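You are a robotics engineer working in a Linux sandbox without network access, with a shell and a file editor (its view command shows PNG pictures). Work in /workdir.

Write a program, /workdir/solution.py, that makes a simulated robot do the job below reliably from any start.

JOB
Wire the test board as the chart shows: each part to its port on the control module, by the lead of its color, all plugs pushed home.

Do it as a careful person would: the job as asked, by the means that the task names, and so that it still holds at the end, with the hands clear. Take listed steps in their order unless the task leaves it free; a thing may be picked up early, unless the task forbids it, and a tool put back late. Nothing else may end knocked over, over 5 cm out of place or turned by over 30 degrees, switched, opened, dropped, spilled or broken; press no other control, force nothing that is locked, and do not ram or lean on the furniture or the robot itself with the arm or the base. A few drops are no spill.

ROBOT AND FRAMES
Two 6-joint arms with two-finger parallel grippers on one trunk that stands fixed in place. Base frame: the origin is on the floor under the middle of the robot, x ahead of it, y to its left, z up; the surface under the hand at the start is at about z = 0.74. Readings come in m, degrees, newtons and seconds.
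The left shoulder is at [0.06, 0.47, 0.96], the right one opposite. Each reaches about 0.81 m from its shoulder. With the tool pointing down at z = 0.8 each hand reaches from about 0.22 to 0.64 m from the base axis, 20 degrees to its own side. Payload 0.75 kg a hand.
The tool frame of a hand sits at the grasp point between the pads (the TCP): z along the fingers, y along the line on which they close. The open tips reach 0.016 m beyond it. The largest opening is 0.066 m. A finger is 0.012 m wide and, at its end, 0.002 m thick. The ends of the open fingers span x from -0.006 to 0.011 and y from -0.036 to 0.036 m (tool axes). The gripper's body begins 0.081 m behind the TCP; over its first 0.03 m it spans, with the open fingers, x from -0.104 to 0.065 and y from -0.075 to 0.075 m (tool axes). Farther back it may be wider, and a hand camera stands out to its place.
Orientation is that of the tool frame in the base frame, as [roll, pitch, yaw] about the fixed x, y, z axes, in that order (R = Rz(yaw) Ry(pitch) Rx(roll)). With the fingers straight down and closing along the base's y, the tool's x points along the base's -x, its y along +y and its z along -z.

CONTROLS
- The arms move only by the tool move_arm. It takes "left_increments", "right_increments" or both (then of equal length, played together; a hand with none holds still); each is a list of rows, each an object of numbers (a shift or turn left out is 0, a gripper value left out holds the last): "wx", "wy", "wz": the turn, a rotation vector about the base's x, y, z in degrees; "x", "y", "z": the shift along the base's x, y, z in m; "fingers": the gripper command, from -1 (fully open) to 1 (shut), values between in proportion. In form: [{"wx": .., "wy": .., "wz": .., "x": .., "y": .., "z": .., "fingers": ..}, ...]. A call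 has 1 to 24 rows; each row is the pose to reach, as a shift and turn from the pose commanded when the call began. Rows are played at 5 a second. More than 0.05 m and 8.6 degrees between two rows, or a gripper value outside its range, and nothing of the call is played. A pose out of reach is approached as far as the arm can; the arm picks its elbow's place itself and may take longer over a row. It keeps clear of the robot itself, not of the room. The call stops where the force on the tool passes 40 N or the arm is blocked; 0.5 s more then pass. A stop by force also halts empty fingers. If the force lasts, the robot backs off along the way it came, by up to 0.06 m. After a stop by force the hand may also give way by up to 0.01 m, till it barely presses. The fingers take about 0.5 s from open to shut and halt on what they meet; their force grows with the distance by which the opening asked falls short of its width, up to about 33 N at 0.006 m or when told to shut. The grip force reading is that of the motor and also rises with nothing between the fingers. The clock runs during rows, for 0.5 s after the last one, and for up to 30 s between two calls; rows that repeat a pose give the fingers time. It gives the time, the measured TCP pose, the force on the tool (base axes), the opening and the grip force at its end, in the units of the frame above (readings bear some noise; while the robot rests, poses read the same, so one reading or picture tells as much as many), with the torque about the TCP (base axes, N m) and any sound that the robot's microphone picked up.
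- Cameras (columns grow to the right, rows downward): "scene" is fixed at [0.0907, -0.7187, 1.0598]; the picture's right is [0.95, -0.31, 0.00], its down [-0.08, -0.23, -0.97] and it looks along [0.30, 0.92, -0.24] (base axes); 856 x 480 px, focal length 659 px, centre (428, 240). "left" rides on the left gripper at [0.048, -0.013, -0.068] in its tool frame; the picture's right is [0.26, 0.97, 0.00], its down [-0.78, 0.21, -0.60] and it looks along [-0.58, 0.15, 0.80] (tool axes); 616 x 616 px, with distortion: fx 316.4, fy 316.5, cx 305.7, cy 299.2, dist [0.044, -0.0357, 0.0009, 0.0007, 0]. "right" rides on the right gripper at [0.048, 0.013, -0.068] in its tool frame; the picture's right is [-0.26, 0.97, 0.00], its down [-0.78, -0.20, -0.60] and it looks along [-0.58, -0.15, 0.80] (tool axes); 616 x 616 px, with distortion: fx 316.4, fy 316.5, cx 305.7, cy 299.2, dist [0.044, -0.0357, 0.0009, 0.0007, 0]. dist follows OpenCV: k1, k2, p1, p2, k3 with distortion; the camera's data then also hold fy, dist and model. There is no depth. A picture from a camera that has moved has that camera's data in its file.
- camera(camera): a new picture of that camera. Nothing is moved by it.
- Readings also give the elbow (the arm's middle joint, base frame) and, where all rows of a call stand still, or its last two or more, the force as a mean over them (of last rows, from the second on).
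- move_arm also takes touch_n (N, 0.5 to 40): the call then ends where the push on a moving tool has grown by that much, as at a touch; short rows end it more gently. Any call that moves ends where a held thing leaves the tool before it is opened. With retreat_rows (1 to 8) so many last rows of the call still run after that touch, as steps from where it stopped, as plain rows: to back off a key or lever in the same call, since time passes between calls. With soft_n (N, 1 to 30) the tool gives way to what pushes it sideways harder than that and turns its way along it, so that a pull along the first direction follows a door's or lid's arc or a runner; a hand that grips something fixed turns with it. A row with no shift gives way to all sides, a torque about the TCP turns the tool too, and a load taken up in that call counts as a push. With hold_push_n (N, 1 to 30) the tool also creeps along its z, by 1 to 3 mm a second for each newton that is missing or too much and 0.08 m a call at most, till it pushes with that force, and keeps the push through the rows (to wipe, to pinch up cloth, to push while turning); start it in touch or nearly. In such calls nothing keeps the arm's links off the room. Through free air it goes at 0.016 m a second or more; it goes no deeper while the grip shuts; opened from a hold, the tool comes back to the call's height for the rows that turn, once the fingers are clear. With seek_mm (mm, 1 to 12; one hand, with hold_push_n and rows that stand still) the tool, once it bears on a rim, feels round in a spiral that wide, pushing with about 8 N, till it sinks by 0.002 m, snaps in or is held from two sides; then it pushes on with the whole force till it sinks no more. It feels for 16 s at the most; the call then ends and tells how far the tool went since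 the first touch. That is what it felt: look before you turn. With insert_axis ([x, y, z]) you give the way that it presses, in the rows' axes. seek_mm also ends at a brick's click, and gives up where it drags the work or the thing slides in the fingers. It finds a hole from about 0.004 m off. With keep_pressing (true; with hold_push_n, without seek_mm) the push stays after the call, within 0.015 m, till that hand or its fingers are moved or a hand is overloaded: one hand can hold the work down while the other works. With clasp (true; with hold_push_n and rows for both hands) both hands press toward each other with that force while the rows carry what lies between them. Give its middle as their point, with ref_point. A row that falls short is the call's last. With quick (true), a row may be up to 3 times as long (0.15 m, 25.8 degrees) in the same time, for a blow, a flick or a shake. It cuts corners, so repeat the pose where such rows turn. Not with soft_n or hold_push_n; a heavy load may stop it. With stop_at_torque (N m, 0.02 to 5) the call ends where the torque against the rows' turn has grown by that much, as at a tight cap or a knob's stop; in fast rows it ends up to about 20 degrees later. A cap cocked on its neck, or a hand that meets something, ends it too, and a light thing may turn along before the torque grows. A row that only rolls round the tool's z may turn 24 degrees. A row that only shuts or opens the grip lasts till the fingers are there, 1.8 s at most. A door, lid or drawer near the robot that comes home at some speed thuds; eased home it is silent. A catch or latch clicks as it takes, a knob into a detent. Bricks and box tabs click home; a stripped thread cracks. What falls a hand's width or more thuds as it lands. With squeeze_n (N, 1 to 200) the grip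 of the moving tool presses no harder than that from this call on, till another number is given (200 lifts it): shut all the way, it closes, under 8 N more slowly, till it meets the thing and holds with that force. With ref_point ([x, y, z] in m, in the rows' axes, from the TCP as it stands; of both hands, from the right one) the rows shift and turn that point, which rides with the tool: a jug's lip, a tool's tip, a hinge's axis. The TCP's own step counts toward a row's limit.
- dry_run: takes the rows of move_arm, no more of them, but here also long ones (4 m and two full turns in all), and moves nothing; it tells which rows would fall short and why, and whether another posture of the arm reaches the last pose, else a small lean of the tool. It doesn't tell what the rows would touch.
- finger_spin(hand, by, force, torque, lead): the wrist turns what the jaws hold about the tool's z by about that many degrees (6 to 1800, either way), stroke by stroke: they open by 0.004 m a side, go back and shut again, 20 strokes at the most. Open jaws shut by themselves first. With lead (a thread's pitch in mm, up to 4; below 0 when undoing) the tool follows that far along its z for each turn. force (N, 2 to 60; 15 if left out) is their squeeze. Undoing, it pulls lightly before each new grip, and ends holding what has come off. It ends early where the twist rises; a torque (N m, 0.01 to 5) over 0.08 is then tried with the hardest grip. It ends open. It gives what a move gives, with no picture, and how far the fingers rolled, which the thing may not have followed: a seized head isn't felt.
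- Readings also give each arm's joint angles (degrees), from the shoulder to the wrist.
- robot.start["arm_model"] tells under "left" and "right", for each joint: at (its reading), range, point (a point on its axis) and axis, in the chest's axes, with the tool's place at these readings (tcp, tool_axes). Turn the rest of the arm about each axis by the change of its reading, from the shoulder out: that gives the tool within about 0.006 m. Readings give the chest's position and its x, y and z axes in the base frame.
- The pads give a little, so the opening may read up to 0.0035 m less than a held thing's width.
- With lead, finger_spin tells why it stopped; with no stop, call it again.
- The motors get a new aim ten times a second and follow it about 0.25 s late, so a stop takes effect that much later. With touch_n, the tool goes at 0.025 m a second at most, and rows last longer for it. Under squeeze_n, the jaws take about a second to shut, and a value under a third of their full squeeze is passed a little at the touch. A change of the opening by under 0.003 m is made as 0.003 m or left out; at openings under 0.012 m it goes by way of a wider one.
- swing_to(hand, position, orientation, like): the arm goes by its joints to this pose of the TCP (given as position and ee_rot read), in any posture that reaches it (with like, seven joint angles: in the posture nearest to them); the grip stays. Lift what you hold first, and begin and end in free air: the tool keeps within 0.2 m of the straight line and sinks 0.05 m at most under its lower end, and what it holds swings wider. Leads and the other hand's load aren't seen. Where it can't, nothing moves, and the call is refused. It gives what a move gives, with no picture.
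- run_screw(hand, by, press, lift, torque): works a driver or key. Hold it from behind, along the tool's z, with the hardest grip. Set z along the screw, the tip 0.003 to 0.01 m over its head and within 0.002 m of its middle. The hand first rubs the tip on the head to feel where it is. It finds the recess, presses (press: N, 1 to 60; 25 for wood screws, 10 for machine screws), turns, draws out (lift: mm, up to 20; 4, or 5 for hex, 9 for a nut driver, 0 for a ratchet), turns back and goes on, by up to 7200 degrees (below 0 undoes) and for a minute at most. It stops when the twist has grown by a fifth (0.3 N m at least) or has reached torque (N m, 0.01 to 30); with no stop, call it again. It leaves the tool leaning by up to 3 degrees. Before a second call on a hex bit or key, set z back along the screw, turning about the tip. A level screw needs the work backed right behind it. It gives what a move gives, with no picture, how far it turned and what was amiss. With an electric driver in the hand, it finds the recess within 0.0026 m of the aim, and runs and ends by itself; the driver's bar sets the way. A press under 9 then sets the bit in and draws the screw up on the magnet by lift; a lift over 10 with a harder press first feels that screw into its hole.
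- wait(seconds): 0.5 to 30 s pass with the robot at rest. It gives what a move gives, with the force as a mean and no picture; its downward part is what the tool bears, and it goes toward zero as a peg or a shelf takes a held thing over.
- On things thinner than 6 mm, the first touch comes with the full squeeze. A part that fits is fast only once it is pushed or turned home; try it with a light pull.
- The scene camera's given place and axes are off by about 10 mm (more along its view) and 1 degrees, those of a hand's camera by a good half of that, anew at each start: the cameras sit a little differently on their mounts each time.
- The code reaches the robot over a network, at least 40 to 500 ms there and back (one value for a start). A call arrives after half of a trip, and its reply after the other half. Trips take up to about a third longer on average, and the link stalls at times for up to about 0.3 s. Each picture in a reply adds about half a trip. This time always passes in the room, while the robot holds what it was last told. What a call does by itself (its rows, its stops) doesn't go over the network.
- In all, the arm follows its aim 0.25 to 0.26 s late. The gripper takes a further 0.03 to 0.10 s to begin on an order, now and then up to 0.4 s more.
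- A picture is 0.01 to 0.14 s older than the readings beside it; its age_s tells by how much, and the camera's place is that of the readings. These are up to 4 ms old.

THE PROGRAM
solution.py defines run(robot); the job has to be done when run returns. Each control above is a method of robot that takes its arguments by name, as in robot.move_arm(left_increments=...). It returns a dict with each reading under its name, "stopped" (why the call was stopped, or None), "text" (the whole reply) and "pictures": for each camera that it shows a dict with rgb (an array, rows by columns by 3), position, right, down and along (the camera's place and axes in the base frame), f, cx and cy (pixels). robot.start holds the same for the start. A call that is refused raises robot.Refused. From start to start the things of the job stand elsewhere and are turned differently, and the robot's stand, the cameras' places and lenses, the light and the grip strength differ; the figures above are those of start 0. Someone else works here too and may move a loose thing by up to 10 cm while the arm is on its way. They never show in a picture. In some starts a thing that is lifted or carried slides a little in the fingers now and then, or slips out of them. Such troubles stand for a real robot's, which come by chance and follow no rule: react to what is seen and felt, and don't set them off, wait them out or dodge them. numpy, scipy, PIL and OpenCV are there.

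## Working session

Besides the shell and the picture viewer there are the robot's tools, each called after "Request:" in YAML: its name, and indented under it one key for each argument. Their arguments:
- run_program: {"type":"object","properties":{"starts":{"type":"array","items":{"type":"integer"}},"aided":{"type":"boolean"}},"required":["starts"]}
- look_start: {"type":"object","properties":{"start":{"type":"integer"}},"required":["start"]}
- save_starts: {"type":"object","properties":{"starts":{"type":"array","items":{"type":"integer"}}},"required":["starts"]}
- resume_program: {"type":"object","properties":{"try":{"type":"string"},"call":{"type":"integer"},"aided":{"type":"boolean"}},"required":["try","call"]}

Start 0 reads:
t: 0.0
left_position: [0.4429, 0.3792, 1.0553]
left_ee_rot: [179.7, -0.8, 179.9]
left_ft_force: [-0.2, -0.2, -1.1]
left_ft_torque: [-0.04, -0.05, -0.02]
left_opening: 0.0661
left_finger_force: 0.0
left_joint angles: [13.4, 7.2, 0.0, 81.9, -0.1, 91.8, 13.3]
left_elbow: [0.1541, 0.4478, 1.2502]
right_position: [0.3441, -0.0759, 1.0016]
right_ee_rot: [-179.2, -0.6, -179.8]
right_ft_force: [-1.1, 0.5, -0.2]
right_ft_torque: [0.01, -0.02, 0.0]
right_opening: 0.0661
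right_finger_force: 0.0
right_joint angles: [54.2, 27.0, 0.0, 62.8, 0.0, 91.3, 54.0]
right_elbow: [0.1709, -0.316, 1.1998]
chest position: [-0.0, -0.0, 0.9601]
chest axes: [[1.0, 0.0, 0.0], [0.0, 1.0, 0.0], [0.0, 0.0, 1.0]]
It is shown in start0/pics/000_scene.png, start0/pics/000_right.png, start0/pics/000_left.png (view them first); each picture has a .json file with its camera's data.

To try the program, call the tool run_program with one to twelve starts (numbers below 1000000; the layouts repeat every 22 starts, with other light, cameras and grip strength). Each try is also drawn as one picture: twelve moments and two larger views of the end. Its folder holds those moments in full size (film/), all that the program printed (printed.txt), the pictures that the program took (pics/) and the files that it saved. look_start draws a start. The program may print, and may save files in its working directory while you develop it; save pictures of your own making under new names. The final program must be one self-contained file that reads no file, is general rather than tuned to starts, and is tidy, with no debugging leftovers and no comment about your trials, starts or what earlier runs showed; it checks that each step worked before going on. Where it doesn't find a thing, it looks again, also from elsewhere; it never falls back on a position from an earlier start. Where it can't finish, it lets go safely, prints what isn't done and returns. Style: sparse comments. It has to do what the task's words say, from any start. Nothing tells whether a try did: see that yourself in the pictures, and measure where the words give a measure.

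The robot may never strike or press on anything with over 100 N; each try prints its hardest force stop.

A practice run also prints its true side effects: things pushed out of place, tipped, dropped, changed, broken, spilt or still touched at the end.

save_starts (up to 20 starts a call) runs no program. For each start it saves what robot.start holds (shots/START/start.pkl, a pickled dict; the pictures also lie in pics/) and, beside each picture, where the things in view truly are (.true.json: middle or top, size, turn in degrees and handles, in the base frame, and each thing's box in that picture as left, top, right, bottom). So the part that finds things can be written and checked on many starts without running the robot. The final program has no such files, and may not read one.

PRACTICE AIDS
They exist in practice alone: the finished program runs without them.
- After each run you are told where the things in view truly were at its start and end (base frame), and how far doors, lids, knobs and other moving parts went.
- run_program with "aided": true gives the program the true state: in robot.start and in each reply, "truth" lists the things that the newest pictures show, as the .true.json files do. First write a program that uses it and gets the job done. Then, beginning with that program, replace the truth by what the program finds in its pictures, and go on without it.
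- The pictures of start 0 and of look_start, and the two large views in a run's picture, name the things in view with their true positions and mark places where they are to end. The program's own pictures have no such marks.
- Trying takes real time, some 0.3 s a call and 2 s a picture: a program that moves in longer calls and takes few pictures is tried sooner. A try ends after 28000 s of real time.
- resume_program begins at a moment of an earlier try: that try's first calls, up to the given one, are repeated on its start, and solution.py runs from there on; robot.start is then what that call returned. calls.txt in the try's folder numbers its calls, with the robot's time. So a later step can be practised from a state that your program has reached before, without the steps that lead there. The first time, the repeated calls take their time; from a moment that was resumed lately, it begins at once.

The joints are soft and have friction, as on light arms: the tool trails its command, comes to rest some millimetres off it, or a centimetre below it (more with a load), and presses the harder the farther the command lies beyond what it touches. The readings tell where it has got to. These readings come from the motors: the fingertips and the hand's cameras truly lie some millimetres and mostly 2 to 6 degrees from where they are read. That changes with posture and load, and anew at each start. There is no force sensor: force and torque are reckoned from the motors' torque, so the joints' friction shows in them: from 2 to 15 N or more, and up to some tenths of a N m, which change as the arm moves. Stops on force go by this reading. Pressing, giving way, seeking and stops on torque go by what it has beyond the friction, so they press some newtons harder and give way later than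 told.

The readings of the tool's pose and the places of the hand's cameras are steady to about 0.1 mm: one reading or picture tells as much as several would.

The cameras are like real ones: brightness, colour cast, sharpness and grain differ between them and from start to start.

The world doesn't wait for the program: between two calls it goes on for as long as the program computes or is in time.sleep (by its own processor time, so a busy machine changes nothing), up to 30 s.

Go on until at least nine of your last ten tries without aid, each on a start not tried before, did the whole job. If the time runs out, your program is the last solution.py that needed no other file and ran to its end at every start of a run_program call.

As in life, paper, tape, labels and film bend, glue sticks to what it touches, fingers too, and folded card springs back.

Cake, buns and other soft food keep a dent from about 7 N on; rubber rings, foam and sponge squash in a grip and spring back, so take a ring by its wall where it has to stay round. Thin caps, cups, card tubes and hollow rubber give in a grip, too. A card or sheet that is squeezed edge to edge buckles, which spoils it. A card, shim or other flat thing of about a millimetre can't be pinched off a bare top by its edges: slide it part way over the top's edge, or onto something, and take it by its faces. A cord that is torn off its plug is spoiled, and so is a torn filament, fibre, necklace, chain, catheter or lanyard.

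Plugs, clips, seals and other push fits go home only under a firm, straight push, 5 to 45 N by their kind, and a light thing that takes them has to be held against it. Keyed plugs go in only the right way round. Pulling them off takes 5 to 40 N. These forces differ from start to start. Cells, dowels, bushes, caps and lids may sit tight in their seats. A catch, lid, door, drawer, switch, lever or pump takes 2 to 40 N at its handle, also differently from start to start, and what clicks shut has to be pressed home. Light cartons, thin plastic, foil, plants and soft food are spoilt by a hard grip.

```bash
cd /workdir; ls -laR . | head -50; cat start0/pics/*.json; nproc; free -g; python3 -c "import cv2, scipy, numpy; print(cv2.__version__, scipy.__version__, numpy.__version__)"
```

```text
.:
total 16
drwxr-xr-x  4 agent agent 4096 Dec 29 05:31 .
drwxr-xr-x 22 root  root  4096 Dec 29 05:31 ..
drwxr-xr-x  2 agent agent 4096 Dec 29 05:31 pics
drwxr-xr-x  3 agent agent 4096 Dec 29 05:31 start0

./pics:
total 8
drwxr-xr-x 2 agent agent 4096 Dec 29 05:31 .
drwxr-xr-x 4 agent agent 4096 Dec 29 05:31 ..

./start0:
total 12
drwxr-xr-x 3 agent agent 4096 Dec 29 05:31 .
drwxr-xr-x 4 agent agent 4096 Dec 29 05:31 ..
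drwxr-xr-x 2 agent agent 4096 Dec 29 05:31 pics

./start0/pics:
total 1568
drwxr-xr-x 2 agent agent   4096 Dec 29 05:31 .
drwxr-xr-x 3 agent agent   4096 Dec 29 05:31 ..
-rw-r--r-- 1 agent agent    273 Jan  1  1970 000_left.json
-rw-r--r-- 1 agent agent 451125 Jan  1  1970 000_left.png
-rw-r--r-- 1 agent agent    278 Jan  1  1970 000_right.json
-rw-r--r-- 1 agent agent 579928 Jan  1  1970 000_right.png
-rw-r--r-- 1 agent agent    198 Jan  1  1970 000_scene.json
-rw-r--r-- 1 agent agent 547212 Jan  1  1970 000_scene.png
{"position": [0.3961, 0.3659, 1.123], "right": [-0.2541, 0.9672, 0.0067], "down": [0.7833, 0.2017, 0.588], "along": [0.5673, 0.1546, -0.8088], "f": 316.4, "cx": 305.7, "cy": 299.2, "fy": 316.5, "dist": [0.044, -0.0357, 0.0009, 0.0007, 0], "model": "radial", "age_s": 0.034}{"position": [0.2971, -0.0621, 1.0692], "right": [0.2522, 0.9675, -0.0181], "down": [0.7817, -0.1927, 0.5932], "along": [0.5705, -0.1638, -0.8049], "f": 316.4, "cx": 305.7, "cy": 299.2, "fy": 316.5, "dist": [0.044, -0.0357, 0.0009, 0.0007, 0], "model": "radial", "age_s": 0.025}{"position": [0.0907, -0.7187, 1.0598], "right": [0.9496, -0.3134, 0.0], "down": [-0.0761, -0.2306, -0.9701], "along": [0.304, 0.9212, -0.2428], "f": 659.4, "cx": 428.0, "cy": 240.0, "age_s": 0.059}2
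               total        used        free      shared  buff/cache   available
Mem:               3           0           3           0           0           3
Swap:              0           0           0
4.12.0 1.16.1 2.3.5
```

View /workdir/start0/pics/000_scene.png

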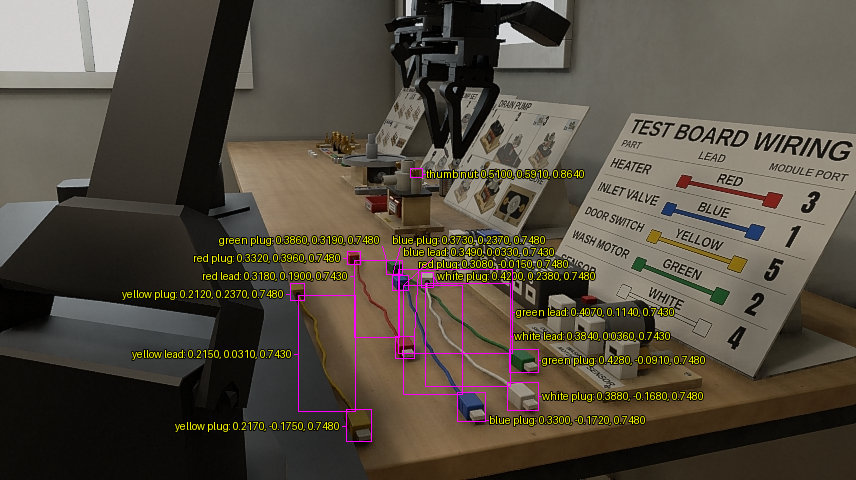

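View /workdir/start0/pics/000_right.png

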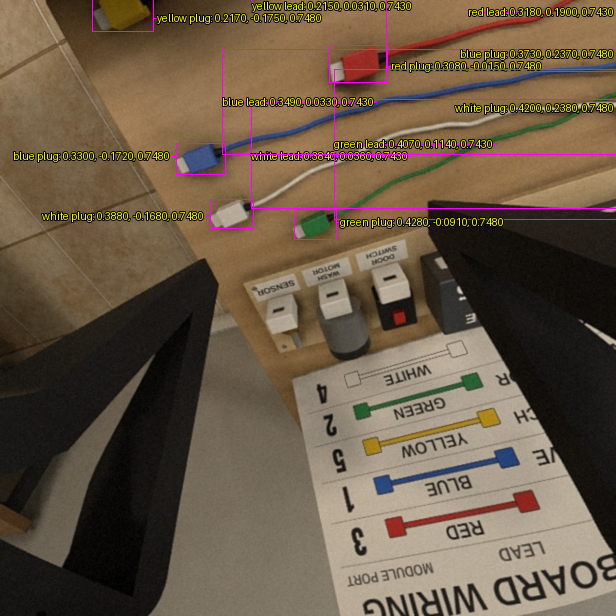

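View /workdir/start0/pics/000_left.png

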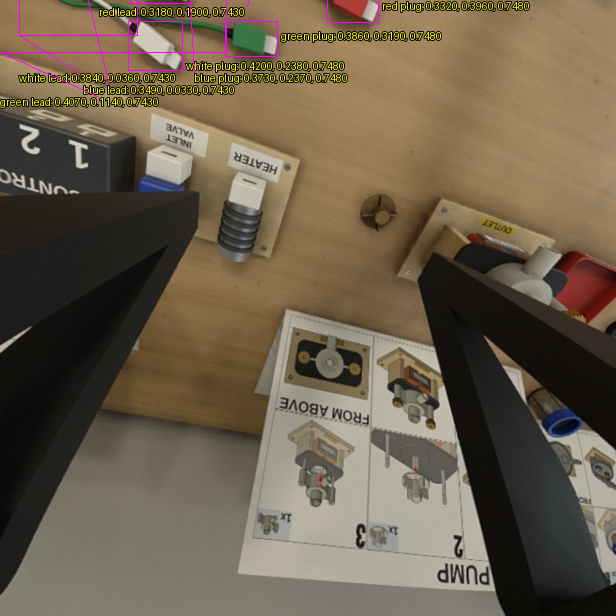

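Request:
save_starts:
  starts: [0,1,2,3,4,5,6,7,8,9,10,11,12,13,14,15,16,17,18,19]

```text
shots/0: start.pkl, pics/000_scene.true.json, pics/000_right.true.json, pics/000_left.true.json
shots/1: start.pkl, pics/000_scene.true.json, pics/000_right.true.json, pics/000_left.true.json
shots/2: start.pkl, pics/000_scene.true.json, pics/000_right.true.json, pics/000_left.true.json
shots/3: start.pkl, pics/000_scene.true.json, pics/000_right.true.json, pics/000_left.true.json
shots/4: start.pkl, pics/000_scene.true.json, pics/000_right.true.json, pics/000_left.true.json
shots/5: start.pkl, pics/000_scene.true.json, pics/000_right.true.json, pics/000_left.true.json
shots/6: start.pkl, pics/000_scene.true.json, pics/000_right.true.json, pics/000_left.true.json
shots/7: start.pkl, pics/000_scene.true.json, pics/000_right.true.json, pics/000_left.true.json
shots/8: start.pkl, pics/000_scene.true.json, pics/000_right.true.json, pics/000_left.true.json
shots/9: start.pkl, pics/000_scene.true.json, pics/000_right.true.json, pics/000_left.true.json
shots/10: start.pkl, pics/000_scene.true.json, pics/000_right.true.json, pics/000_left.true.json
shots/11: start.pkl, pics/000_scene.true.json, pics/000_right.true.json, pics/000_left.true.json
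shots/12: start.pkl, pics/000_scene.true.json, pics/000_right.true.json, pics/000_left.true.json
shots/13: start.pkl, pics/000_scene.true.json, pics/000_right.true.json, pics/000_left.true.json
shots/14: start.pkl, pics/000_scene.true.json, pics/000_right.true.json, pics/000_left.true.json
shots/15: start.pkl, pics/000_scene.true.json, pics/000_right.true.json, pics/000_left.true.json
shots/16: start.pkl, pics/000_scene.true.json, pics/000_right.true.json, pics/000_left.true.json
shots/17: start.pkl, pics/000_scene.true.json, pics/000_right.true.json, pics/000_left.true.json
shots/18: start.pkl, pics/000_scene.true.json, pics/000_right.true.json, pics/000_left.true.json
shots/19: start.pkl, pics/000_scene.true.json, pics/000_right.true.json, pics/000_left.true.json
```

```bash
cd /workdir; ls -R shots/0; cat shots/0/pics/000_scene.true.json; echo; cat shots/0/pics/000_right.true.json; echo; cat shots/0/pics/000_left.true.json; python3 -c "
import pickle
s=pickle.load(open('shots/0/start.pkl','rb'))
for k,v in s.items():
    if k=='pictures':
        for c,p in v.items(): print(c,{a:(b if a!='rgb' else b.shape) for a,b in p.items()})
    else: print(k,v)
"; pip list 2>/dev/null
```

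```text
shots/0:
pics
start.pkl

shots/0/pics:
000_left.json
000_left.png
000_left.true.json
000_right.json
000_right.png
000_right.true.json
000_scene.json
000_scene.png
000_scene.true.json
{"time_s": 0.0, "things": [{"name": "yellow lead", "centre": [0.215, 0.031, 0.743], "corners": [[0.213, 0.212, 0.748], [0.216, -0.15, 0.748], [0.216, -0.15, 0.748], [0.213, 0.212, 0.748]], "top_z": 0.748, "box": [298, 295, 355, 411]}, {"name": "yellow plug", "centre": [0.212, 0.237, 0.748], "size": [0.018, 0.016, 0.038], "yaw": 1.0, "tilt": 90, "foot_top_z": [0.74, 0.756], "box": [290, 283, 304, 300]}, {"name": "yellow plug", "centre": [0.217, -0.175, 0.748], "size": [0.018, 0.016, 0.038], "yaw": -179.0, "tilt": 90, "foot_top_z": [0.74, 0.756], "box": [346, 409, 371, 441]}, {"name": "red lead", "centre": [0.318, 0.19, 0.743], "corners": [[0.309, 0.01, 0.748], [0.309, 0.01, 0.748], [0.331, 0.371, 0.748], [0.331, 0.371, 0.748]], "top_z": 0.748, "box": [354, 260, 399, 337]}, {"name": "red plug", "centre": [0.332, 0.396, 0.748], "size": [0.018, 0.016, 0.038], "yaw": -3.0, "tilt": 90, "foot_top_z": [0.74, 0.756], "box": [347, 251, 360, 264]}, {"name": "red plug", "centre": [0.308, -0.015, 0.748], "size": [0.018, 0.016, 0.038], "yaw": 176.0, "tilt": 90, "foot_top_z": [0.74, 0.756], "box": [395, 336, 414, 358]}, {"name": "white lead", "centre": [0.384, 0.036, 0.743], "corners": [[0.386, -0.144, 0.748], [0.386, -0.144, 0.748], [0.412, 0.214, 0.748], [0.412, 0.214, 0.748]], "top_z": 0.748, "box": [425, 283, 510, 386]}, {"name": "white plug", "centre": [0.42, 0.238, 0.748], "size": [0.018, 0.016, 0.038], "yaw": -19.0, "tilt": 90, "foot_top_z": [0.74, 0.756], "box": [421, 272, 433, 287]}, {"name": "white plug", "centre": [0.388, -0.168, 0.748], "size": [0.018, 0.016, 0.038], "yaw": -176.0, "tilt":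 90, "foot_top_z": [0.74, 0.756], "box": [507, 382, 538, 410]}, {"name": "blue lead", "centre": [0.349, 0.033, 0.743], "corners": [[0.331, -0.147, 0.748], [0.331, -0.147, 0.748], [0.373, 0.212, 0.748], [0.373, 0.212, 0.748]], "top_z": 0.748, "box": [403, 285, 462, 394]}, {"name": "blue plug", "centre": [0.373, 0.237, 0.748], "size": [0.018, 0.016, 0.038], "yaw": 0.0, "tilt": 90, "foot_top_z": [0.74, 0.756], "box": [392, 275, 408, 290]}, {"name": "blue plug", "centre": [0.33, -0.172, 0.748], "size": [0.018, 0.016, 0.038], "yaw": 179.0, "tilt": 90, "foot_top_z": [0.74, 0.756], "box": [457, 392, 485, 421]}, {"name": "green lead", "centre": [0.407, 0.114, 0.743], "corners": [[0.389, 0.294, 0.748], [0.425, -0.066, 0.748], [0.425, -0.066, 0.748], [0.389, 0.294, 0.748]], "top_z": 0.748, "box": [398, 269, 512, 353]}, {"name": "green plug", "centre": [0.386, 0.319, 0.748], "size": [0.018, 0.016, 0.038], "yaw": 6.0, "tilt": 90, "foot_top_z": [0.74, 0.756], "box": [386, 260, 402, 274]}, {"name": "green plug", "centre": [0.428, -0.091, 0.748], "size": [0.018, 0.016, 0.038], "yaw": -174.0, "tilt": 90, "foot_top_z": [0.74, 0.756], "box": [509, 349, 538, 372]}, {"name": "thumb nut", "centre": [0.51, 0.591, 0.864], "size": [0.026, 0.026, 0.016], "yaw": -90.0, "tilt": 0, "foot_top_z": [0.856, 0.871], "box": [410, 168, 422, 177]}]}
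{"time_s": 0.0, "things": [{"name": "yellow lead", "centre": [0.215, 0.031, 0.743], "corners": [[0.213, 0.212, 0.748], [0.216, -0.15, 0.748], [0.216, -0.15, 0.748], [0.213, 0.212, 0.748]], "top_z": 0.748, "box": [148, -56, 248, -1]}, {"name": "yellow plug", "centre": [0.212, 0.237, 0.748], "size": [0.018, 0.016, 0.038], "yaw": 1.0, "tilt": 90, "foot_top_z": [0.74, 0.756]}, {"name": "yellow plug", "centre": [0.217, -0.175, 0.748], "size": [0.018, 0.016, 0.038], "yaw": -179.0, "tilt": 90, "foot_top_z": [0.74, 0.756], "box": [92, -17, 153, 31]}, {"name": "red lead", "centre": [0.318, 0.19, 0.743], "corners": [[0.309, 0.01, 0.748], [0.309, 0.01, 0.748], [0.331, 0.371, 0.748], [0.331, 0.371, 0.748]], "top_z": 0.748, "box": [386, -47, 650, 71]}, {"name": "red plug", "centre": [0.332, 0.396, 0.748], "size": [0.018, 0.016, 0.038], "yaw": -3.0, "tilt": 90, "foot_top_z": [0.74, 0.756]}, {"name": "red plug", "centre": [0.308, -0.015, 0.748], "size": [0.018, 0.016, 0.038], "yaw": 176.0, "tilt": 90, "foot_top_z": [0.74, 0.756], "box": [329, 45, 387, 82]}, {"name": "white lead", "centre": [0.384, 0.036, 0.743], "corners": [[0.386, -0.144, 0.748], [0.386, -0.144, 0.748], [0.412, 0.214, 0.748], [0.412, 0.214, 0.748]], "top_z": 0.748, "box": [251, 99, 629, 208]}, {"name": "white plug", "centre": [0.42, 0.238, 0.748], "size": [0.018, 0.016, 0.038], "yaw": -19.0, "tilt": 90, "foot_top_z": [0.74, 0.756], "box": [619, 95, 657, 122]}, {"name": "white plug", "centre": [0.388, -0.168, 0.748], "size": [0.018, 0.016, 0.038], "yaw": -176.0, "tilt": 90, "foot_top_z": [0.74, 0.756], "box": [210, 199, 253, 228]}, {"name": "blue lead", "centre": [0.349, 0.033, 0.743], "corners": [[0.331, -0.147, 0.748], [0.331, -0.147, 0.748], [0.373, 0.212, 0.748], [0.373, 0.212, 0.748]], "top_z": 0.748, "box": [222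, 49, 635, 154]}, {"name": "blue plug", "centre": [0.373, 0.237, 0.748], "size": [0.018, 0.016, 0.038], "yaw": 0.0, "tilt": 90, "foot_top_z": [0.74, 0.756], "box": [620, 40, 650, 73]}, {"name": "blue plug", "centre": [0.33, -0.172, 0.748], "size": [0.018, 0.016, 0.038], "yaw": 179.0, "tilt": 90, "foot_top_z": [0.74, 0.756], "box": [176, 143, 225, 174]}, {"name": "green lead", "centre": [0.407, 0.114, 0.743], "corners": [[0.389, 0.294, 0.748], [0.425, -0.066, 0.748], [0.425, -0.066, 0.748], [0.389, 0.294, 0.748]], "top_z": 0.748, "box": [334, 69, 663, 219]}, {"name": "green plug", "centre": [0.386, 0.319, 0.748], "size": [0.018, 0.016, 0.038], "yaw": 6.0, "tilt": 90, "foot_top_z": [0.74, 0.756]}, {"name": "green plug", "centre": [0.428, -0.091, 0.748], "size": [0.018, 0.016, 0.038], "yaw": -174.0, "tilt": 90, "foot_top_z": [0.74, 0.756], "box": [294, 209, 336, 239]}, {"name": "thumb nut", "centre": [0.51, 0.591, 0.864], "size": [0.026, 0.026, 0.016], "yaw": -90.0, "tilt": 0, "foot_top_z": [0.856, 0.871]}]}
{"time_s": 0.0, "things": [{"name": "yellow lead", "centre": [0.215, 0.031, 0.743], "corners": [[0.213, 0.212, 0.748], [0.216, -0.15, 0.748], [0.216, -0.15, 0.748], [0.213, 0.212, 0.748]], "top_z": 0.748}, {"name": "yellow plug", "centre": [0.212, 0.237, 0.748], "size": [0.018, 0.016, 0.038], "yaw": 1.0, "tilt": 90, "foot_top_z": [0.74, 0.756]}, {"name": "yellow plug", "centre": [0.217, -0.175, 0.748], "size": [0.018, 0.016, 0.038], "yaw": -179.0, "tilt": 90, "foot_top_z": [0.74, 0.756]}, {"name": "red lead", "centre": [0.318, 0.19, 0.743], "corners": [[0.309, 0.01, 0.748], [0.309, 0.01, 0.748], [0.331, 0.371, 0.748], [0.331, 0.371, 0.748]], "top_z": 0.748, "box": [251, -57, 328, -9]}, {"name": "red plug", "centre": [0.332, 0.396, 0.748], "size": [0.018, 0.016, 0.038],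 "yaw": -3.0, "tilt": 90, "foot_top_z": [0.74, 0.756], "box": [327, -21, 378, 22]}, {"name": "red plug", "centre": [0.308, -0.015, 0.748], "size": [0.018, 0.016, 0.038], "yaw": 176.0, "tilt": 90, "foot_top_z": [0.74, 0.756]}, {"name": "white lead", "centre": [0.384, 0.036, 0.743], "corners": [[0.386, -0.144, 0.748], [0.386, -0.144, 0.748], [0.412, 0.214, 0.748], [0.412, 0.214, 0.748]], "top_z": 0.748, "box": [19, -50, 137, 35]}, {"name": "white plug", "centre": [0.42, 0.238, 0.748], "size": [0.018, 0.016, 0.038], "yaw": -19.0, "tilt": 90, "foot_top_z": [0.74, 0.756], "box": [128, 21, 182, 70]}, {"name": "white plug", "centre": [0.388, -0.168, 0.748], "size": [0.018, 0.016, 0.038], "yaw": -176.0, "tilt": 90, "foot_top_z": [0.74, 0.756]}, {"name": "blue lead", "centre": [0.349, 0.033, 0.743], "corners": [[0.331, -0.147, 0.748], [0.331, -0.147, 0.748], [0.373, 0.212, 0.748], [0.373, 0.212, 0.748]], "top_z": 0.748, "box": [83, -50, 135, -20]}, {"name": "blue plug", "centre": [0.373, 0.237, 0.748], "size": [0.018, 0.016, 0.038], "yaw": 0.0, "tilt": 90, "foot_top_z": [0.74, 0.756], "box": [130, -42, 190, 3]}, {"name": "blue plug", "centre": [0.33, -0.172, 0.748], "size": [0.018, 0.016, 0.038], "yaw": 179.0, "tilt": 90, "foot_top_z": [0.74, 0.756]}, {"name": "green lead", "centre": [0.407, 0.114, 0.743], "corners": [[0.389, 0.294, 0.748], [0.425, -0.066, 0.748], [0.425, -0.066, 0.748], [0.389, 0.294, 0.748]], "top_z": 0.748, "box": [-32, -55, 226, 52]}, {"name": "green plug", "centre": [0.386, 0.319, 0.748], "size": [0.018, 0.016, 0.038], "yaw": 6.0, "tilt": 90, "foot_top_z": [0.74, 0.756], "box": [225, 21, 277, 56]}, {"name": "green plug", "centre": [0.428, -0.091, 0.748], "size": [0.018, 0.016, 0.038], "yaw": -174.0, "tilt": 90, "foot_top_z": [0.74, 0.756]}, {"name": "thumb nut",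 "centre": [0.51, 0.591, 0.864], "size": [0.026, 0.026, 0.016], "yaw": -90.0, "tilt": 0, "foot_top_z": [0.856, 0.871]}]}stopped None
text t: 0.0
left_position: [0.4429, 0.3792, 1.0553]
left_ee_rot: [179.7, -0.8, 179.9]
left_ft_force: [-0.2, -0.2, -1.1]
left_ft_torque: [-0.04, -0.05, -0.02]
left_opening: 0.0661
left_finger_force: 0.0
left_joint angles: [13.4, 7.2, 0.0, 81.9, -0.1, 91.8, 13.3]
left_elbow: [0.1541, 0.4478, 1.2502]
right_position: [0.3441, -0.0759, 1.0016]
right_ee_rot: [-179.2, -0.6, -179.8]
right_ft_force: [-1.1, 0.5, -0.2]
right_ft_torque: [0.01, -0.02, 0.0]
right_opening: 0.0661
right_finger_force: 0.0
right_joint angles: [54.2, 27.0, 0.0, 62.8, 0.0, 91.3, 54.0]
right_elbow: [0.1709, -0.316, 1.1998]
chest position: [-0.0, -0.0, 0.9601]
chest axes: [[1.0, 0.0, 0.0], [0.0, 1.0, 0.0], [0.0, 0.0, 1.0]]
t 0.0
left_position [0.4429, 0.3792, 1.0553]
left_ee_rot [179.7, -0.8, 179.9]
left_ft_force [-0.2, -0.2, -1.1]
left_ft_torque [-0.04, -0.05, -0.02]
left_opening 0.0661
left_finger_force 0.0
left_joint angles [13.4, 7.2, 0.0, 81.9, -0.1, 91.8, 13.3]
left_elbow [0.1541, 0.4478, 1.2502]
right_position [0.3441, -0.0759, 1.0016]
right_ee_rot [-179.2, -0.6, -179.8]
right_ft_force [-1.1, 0.5, -0.2]
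right_ft_torque [0.01, -0.02, 0.0]
right_opening 0.0661
right_finger_force 0.0
right_joint angles [54.2, 27.0, 0.0, 62.8, 0.0, 91.3, 54.0]
right_elbow [0.1709, -0.316, 1.1998]
chest position [-0.0, -0.0, 0.9601]
chest axes [[1.0, 0.0, 0.0], [0.0, 1.0, 0.0], [0.0, 0.0, 1.0]]
scene {'position': array([ 0.0907, -0.7187,  1.0598]), 'right': array([ 0.9496, -0.3134,  0.    ]), 'down': array([-0.0761, -0.2306, -0.9701]), 'along': array([ 0.304 ,  0.9212, -0.2428]), 'f': 659.4, 'cx': 428.0, 'cy': 240.0, 'age_s': 0.059, 'rgb': (480, 856, 3)}
right {'position': array([ 0.2971, -0.0621,  1.0692]), 'right': array([ 0.2522,  0.9675, -0.0181]), 'down': array([ 0.7817, -0.1927,  0.5932]), 'along': array([ 0.5705, -0.1638, -0.8049]), 'f': 316.4, 'cx': 305.7, 'cy': 299.2, 'fy': 316.5, 'dist': array([ 0.044 , -0.0357,  0.0009,  0.0007,  0.    ]), 'model': 'radial', 'age_s': 0.025, 'rgb': (616, 616, 3)}
left {'position': array([0.3961, 0.3659, 1.123 ]), 'right': array([-0.2541,  0.9672,  0.0067]), 'down': array([0.7833, 0.2017, 0.588 ]), 'along': array([ 0.5673,  0.1546, -0.8088]), 'f': 316.4, 'cx': 305.7, 'cy': 299.2, 'fy': 316.5, 'dist': array([ 0.044 , -0.0357,  0.0009,  0.0007,  0.    ]), 'model': 'radial', 'age_s': 0.034, 'rgb': (616, 616, 3)}
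arm_model {'left': {'at': [13.41, 7.15, 0.01, 81.94, -0.11, 91.76, 13.26], 'range': [[-175.0, 175.0], [-104.0, 70.0], [0.0, 0.0], [2.0, 178.0], [-175.0, 175.0], [-105.0, 126.0], [-175.0, 175.0]], 'point': [[0.06, 0.47, -0.048], [0.06, 0.47, 0.0], [0.06, 0.47, 0.0], [0.1538, 0.4476, 0.2903], [0.3483, 0.4013, 0.2934], [0.4456, 0.3781, 0.295], [0.4441, 0.3787, 0.1903]], 'axis': [[0.0, 0.0, -1.0], [0.2319, 0.9727, 0.0], [0.0, 0.0, 0.0], [0.2319, 0.9727, 0.0], [-0.9726, 0.2318, -0.0159], [0.2318, 0.9728, 0.002], [0.014, -0.0054, 0.9999]], 'slides': [False, False, False, False, False, False, False], 'tcp': [0.4429, 0.3792, 0.0953], 'tool_axes': [[-0.9999, 0.0017, 0.0132], [0.0017, 1.0, 0.0054], [-0.0132, 0.0054, -0.9999]]}, 'right': {'at': [54.24, 27.0, 0.01, 62.77, 0.01, 91.27, 53.95], 'range': [[-175.0, 175.0], [-104.0, 70.0], [0.0, 0.0], [2.0, 178.0], [-175.0, 175.0], [-105.0, 126.0], [-175.0, 175.0]], 'point': [[0.06, -0.47, -0.0481], [0.06, -0.47, 0.0], [0.06, -0.47, 0.0], [0.1706, -0.3164, 0.2403], [0.2875, -0.1541, 0.2411], [0.3459, -0.073, 0.2414], [0.3448, -0.0745, 0.1367]], 'axis': [[0.0, 0.0, 1.0], [-0.8114, 0.5844, 0.0], [0.0, 0.0, 0.0], [-0.8114, 0.5844, 0.0], [0.5844, 0.8114, 0.004], [-0.8114, 0.5844, 0.0001], [-0.0107, -0.0147, -0.9998]], 'slides': [False, False, False, False, False, False, False], 'tcp': [0.3439, -0.0759, 0.0417], 'tool_axes': [[-0.9999, -0.0041, 0.01], [-0.0042, 0.9999, -0.0147], [-0.0099, -0.0147, -0.9998]]}}
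```

Request:
save_starts:
  starts: [20,21,22,23]

```text
shots/20: start.pkl, pics/000_scene.true.json, pics/000_right.true.json, pics/000_left.true.json
shots/21: start.pkl, pics/000_scene.true.json, pics/000_right.true.json, pics/000_left.true.json
shots/22: start.pkl, pics/000_scene.true.json, pics/000_right.true.json, pics/000_left.true.json
shots/23: start.pkl, pics/000_scene.true.json, pics/000_right.true.json, pics/000_left.true.json
```

```bash
cd /workdir; mkdir -p tmp; cat > tmp/mont.py <<'E'
import pickle,cv2,numpy as np,sys
def load(i): return pickle.load(open(f'shots/{i}/start.pkl','rb'))
for k in range(4):
    ims=[load(i)['pictures']['scene']['rgb'] for i in range(k*6,k*6+6)]
    m=np.vstack([np.hstack(ims[j*2:j*2+2]) for j in range(3)])
    cv2.imwrite(f'tmp/scene{k}.png',m[...,::-1])
E
python3 tmp/mont.py
```

```text
(no output)
```

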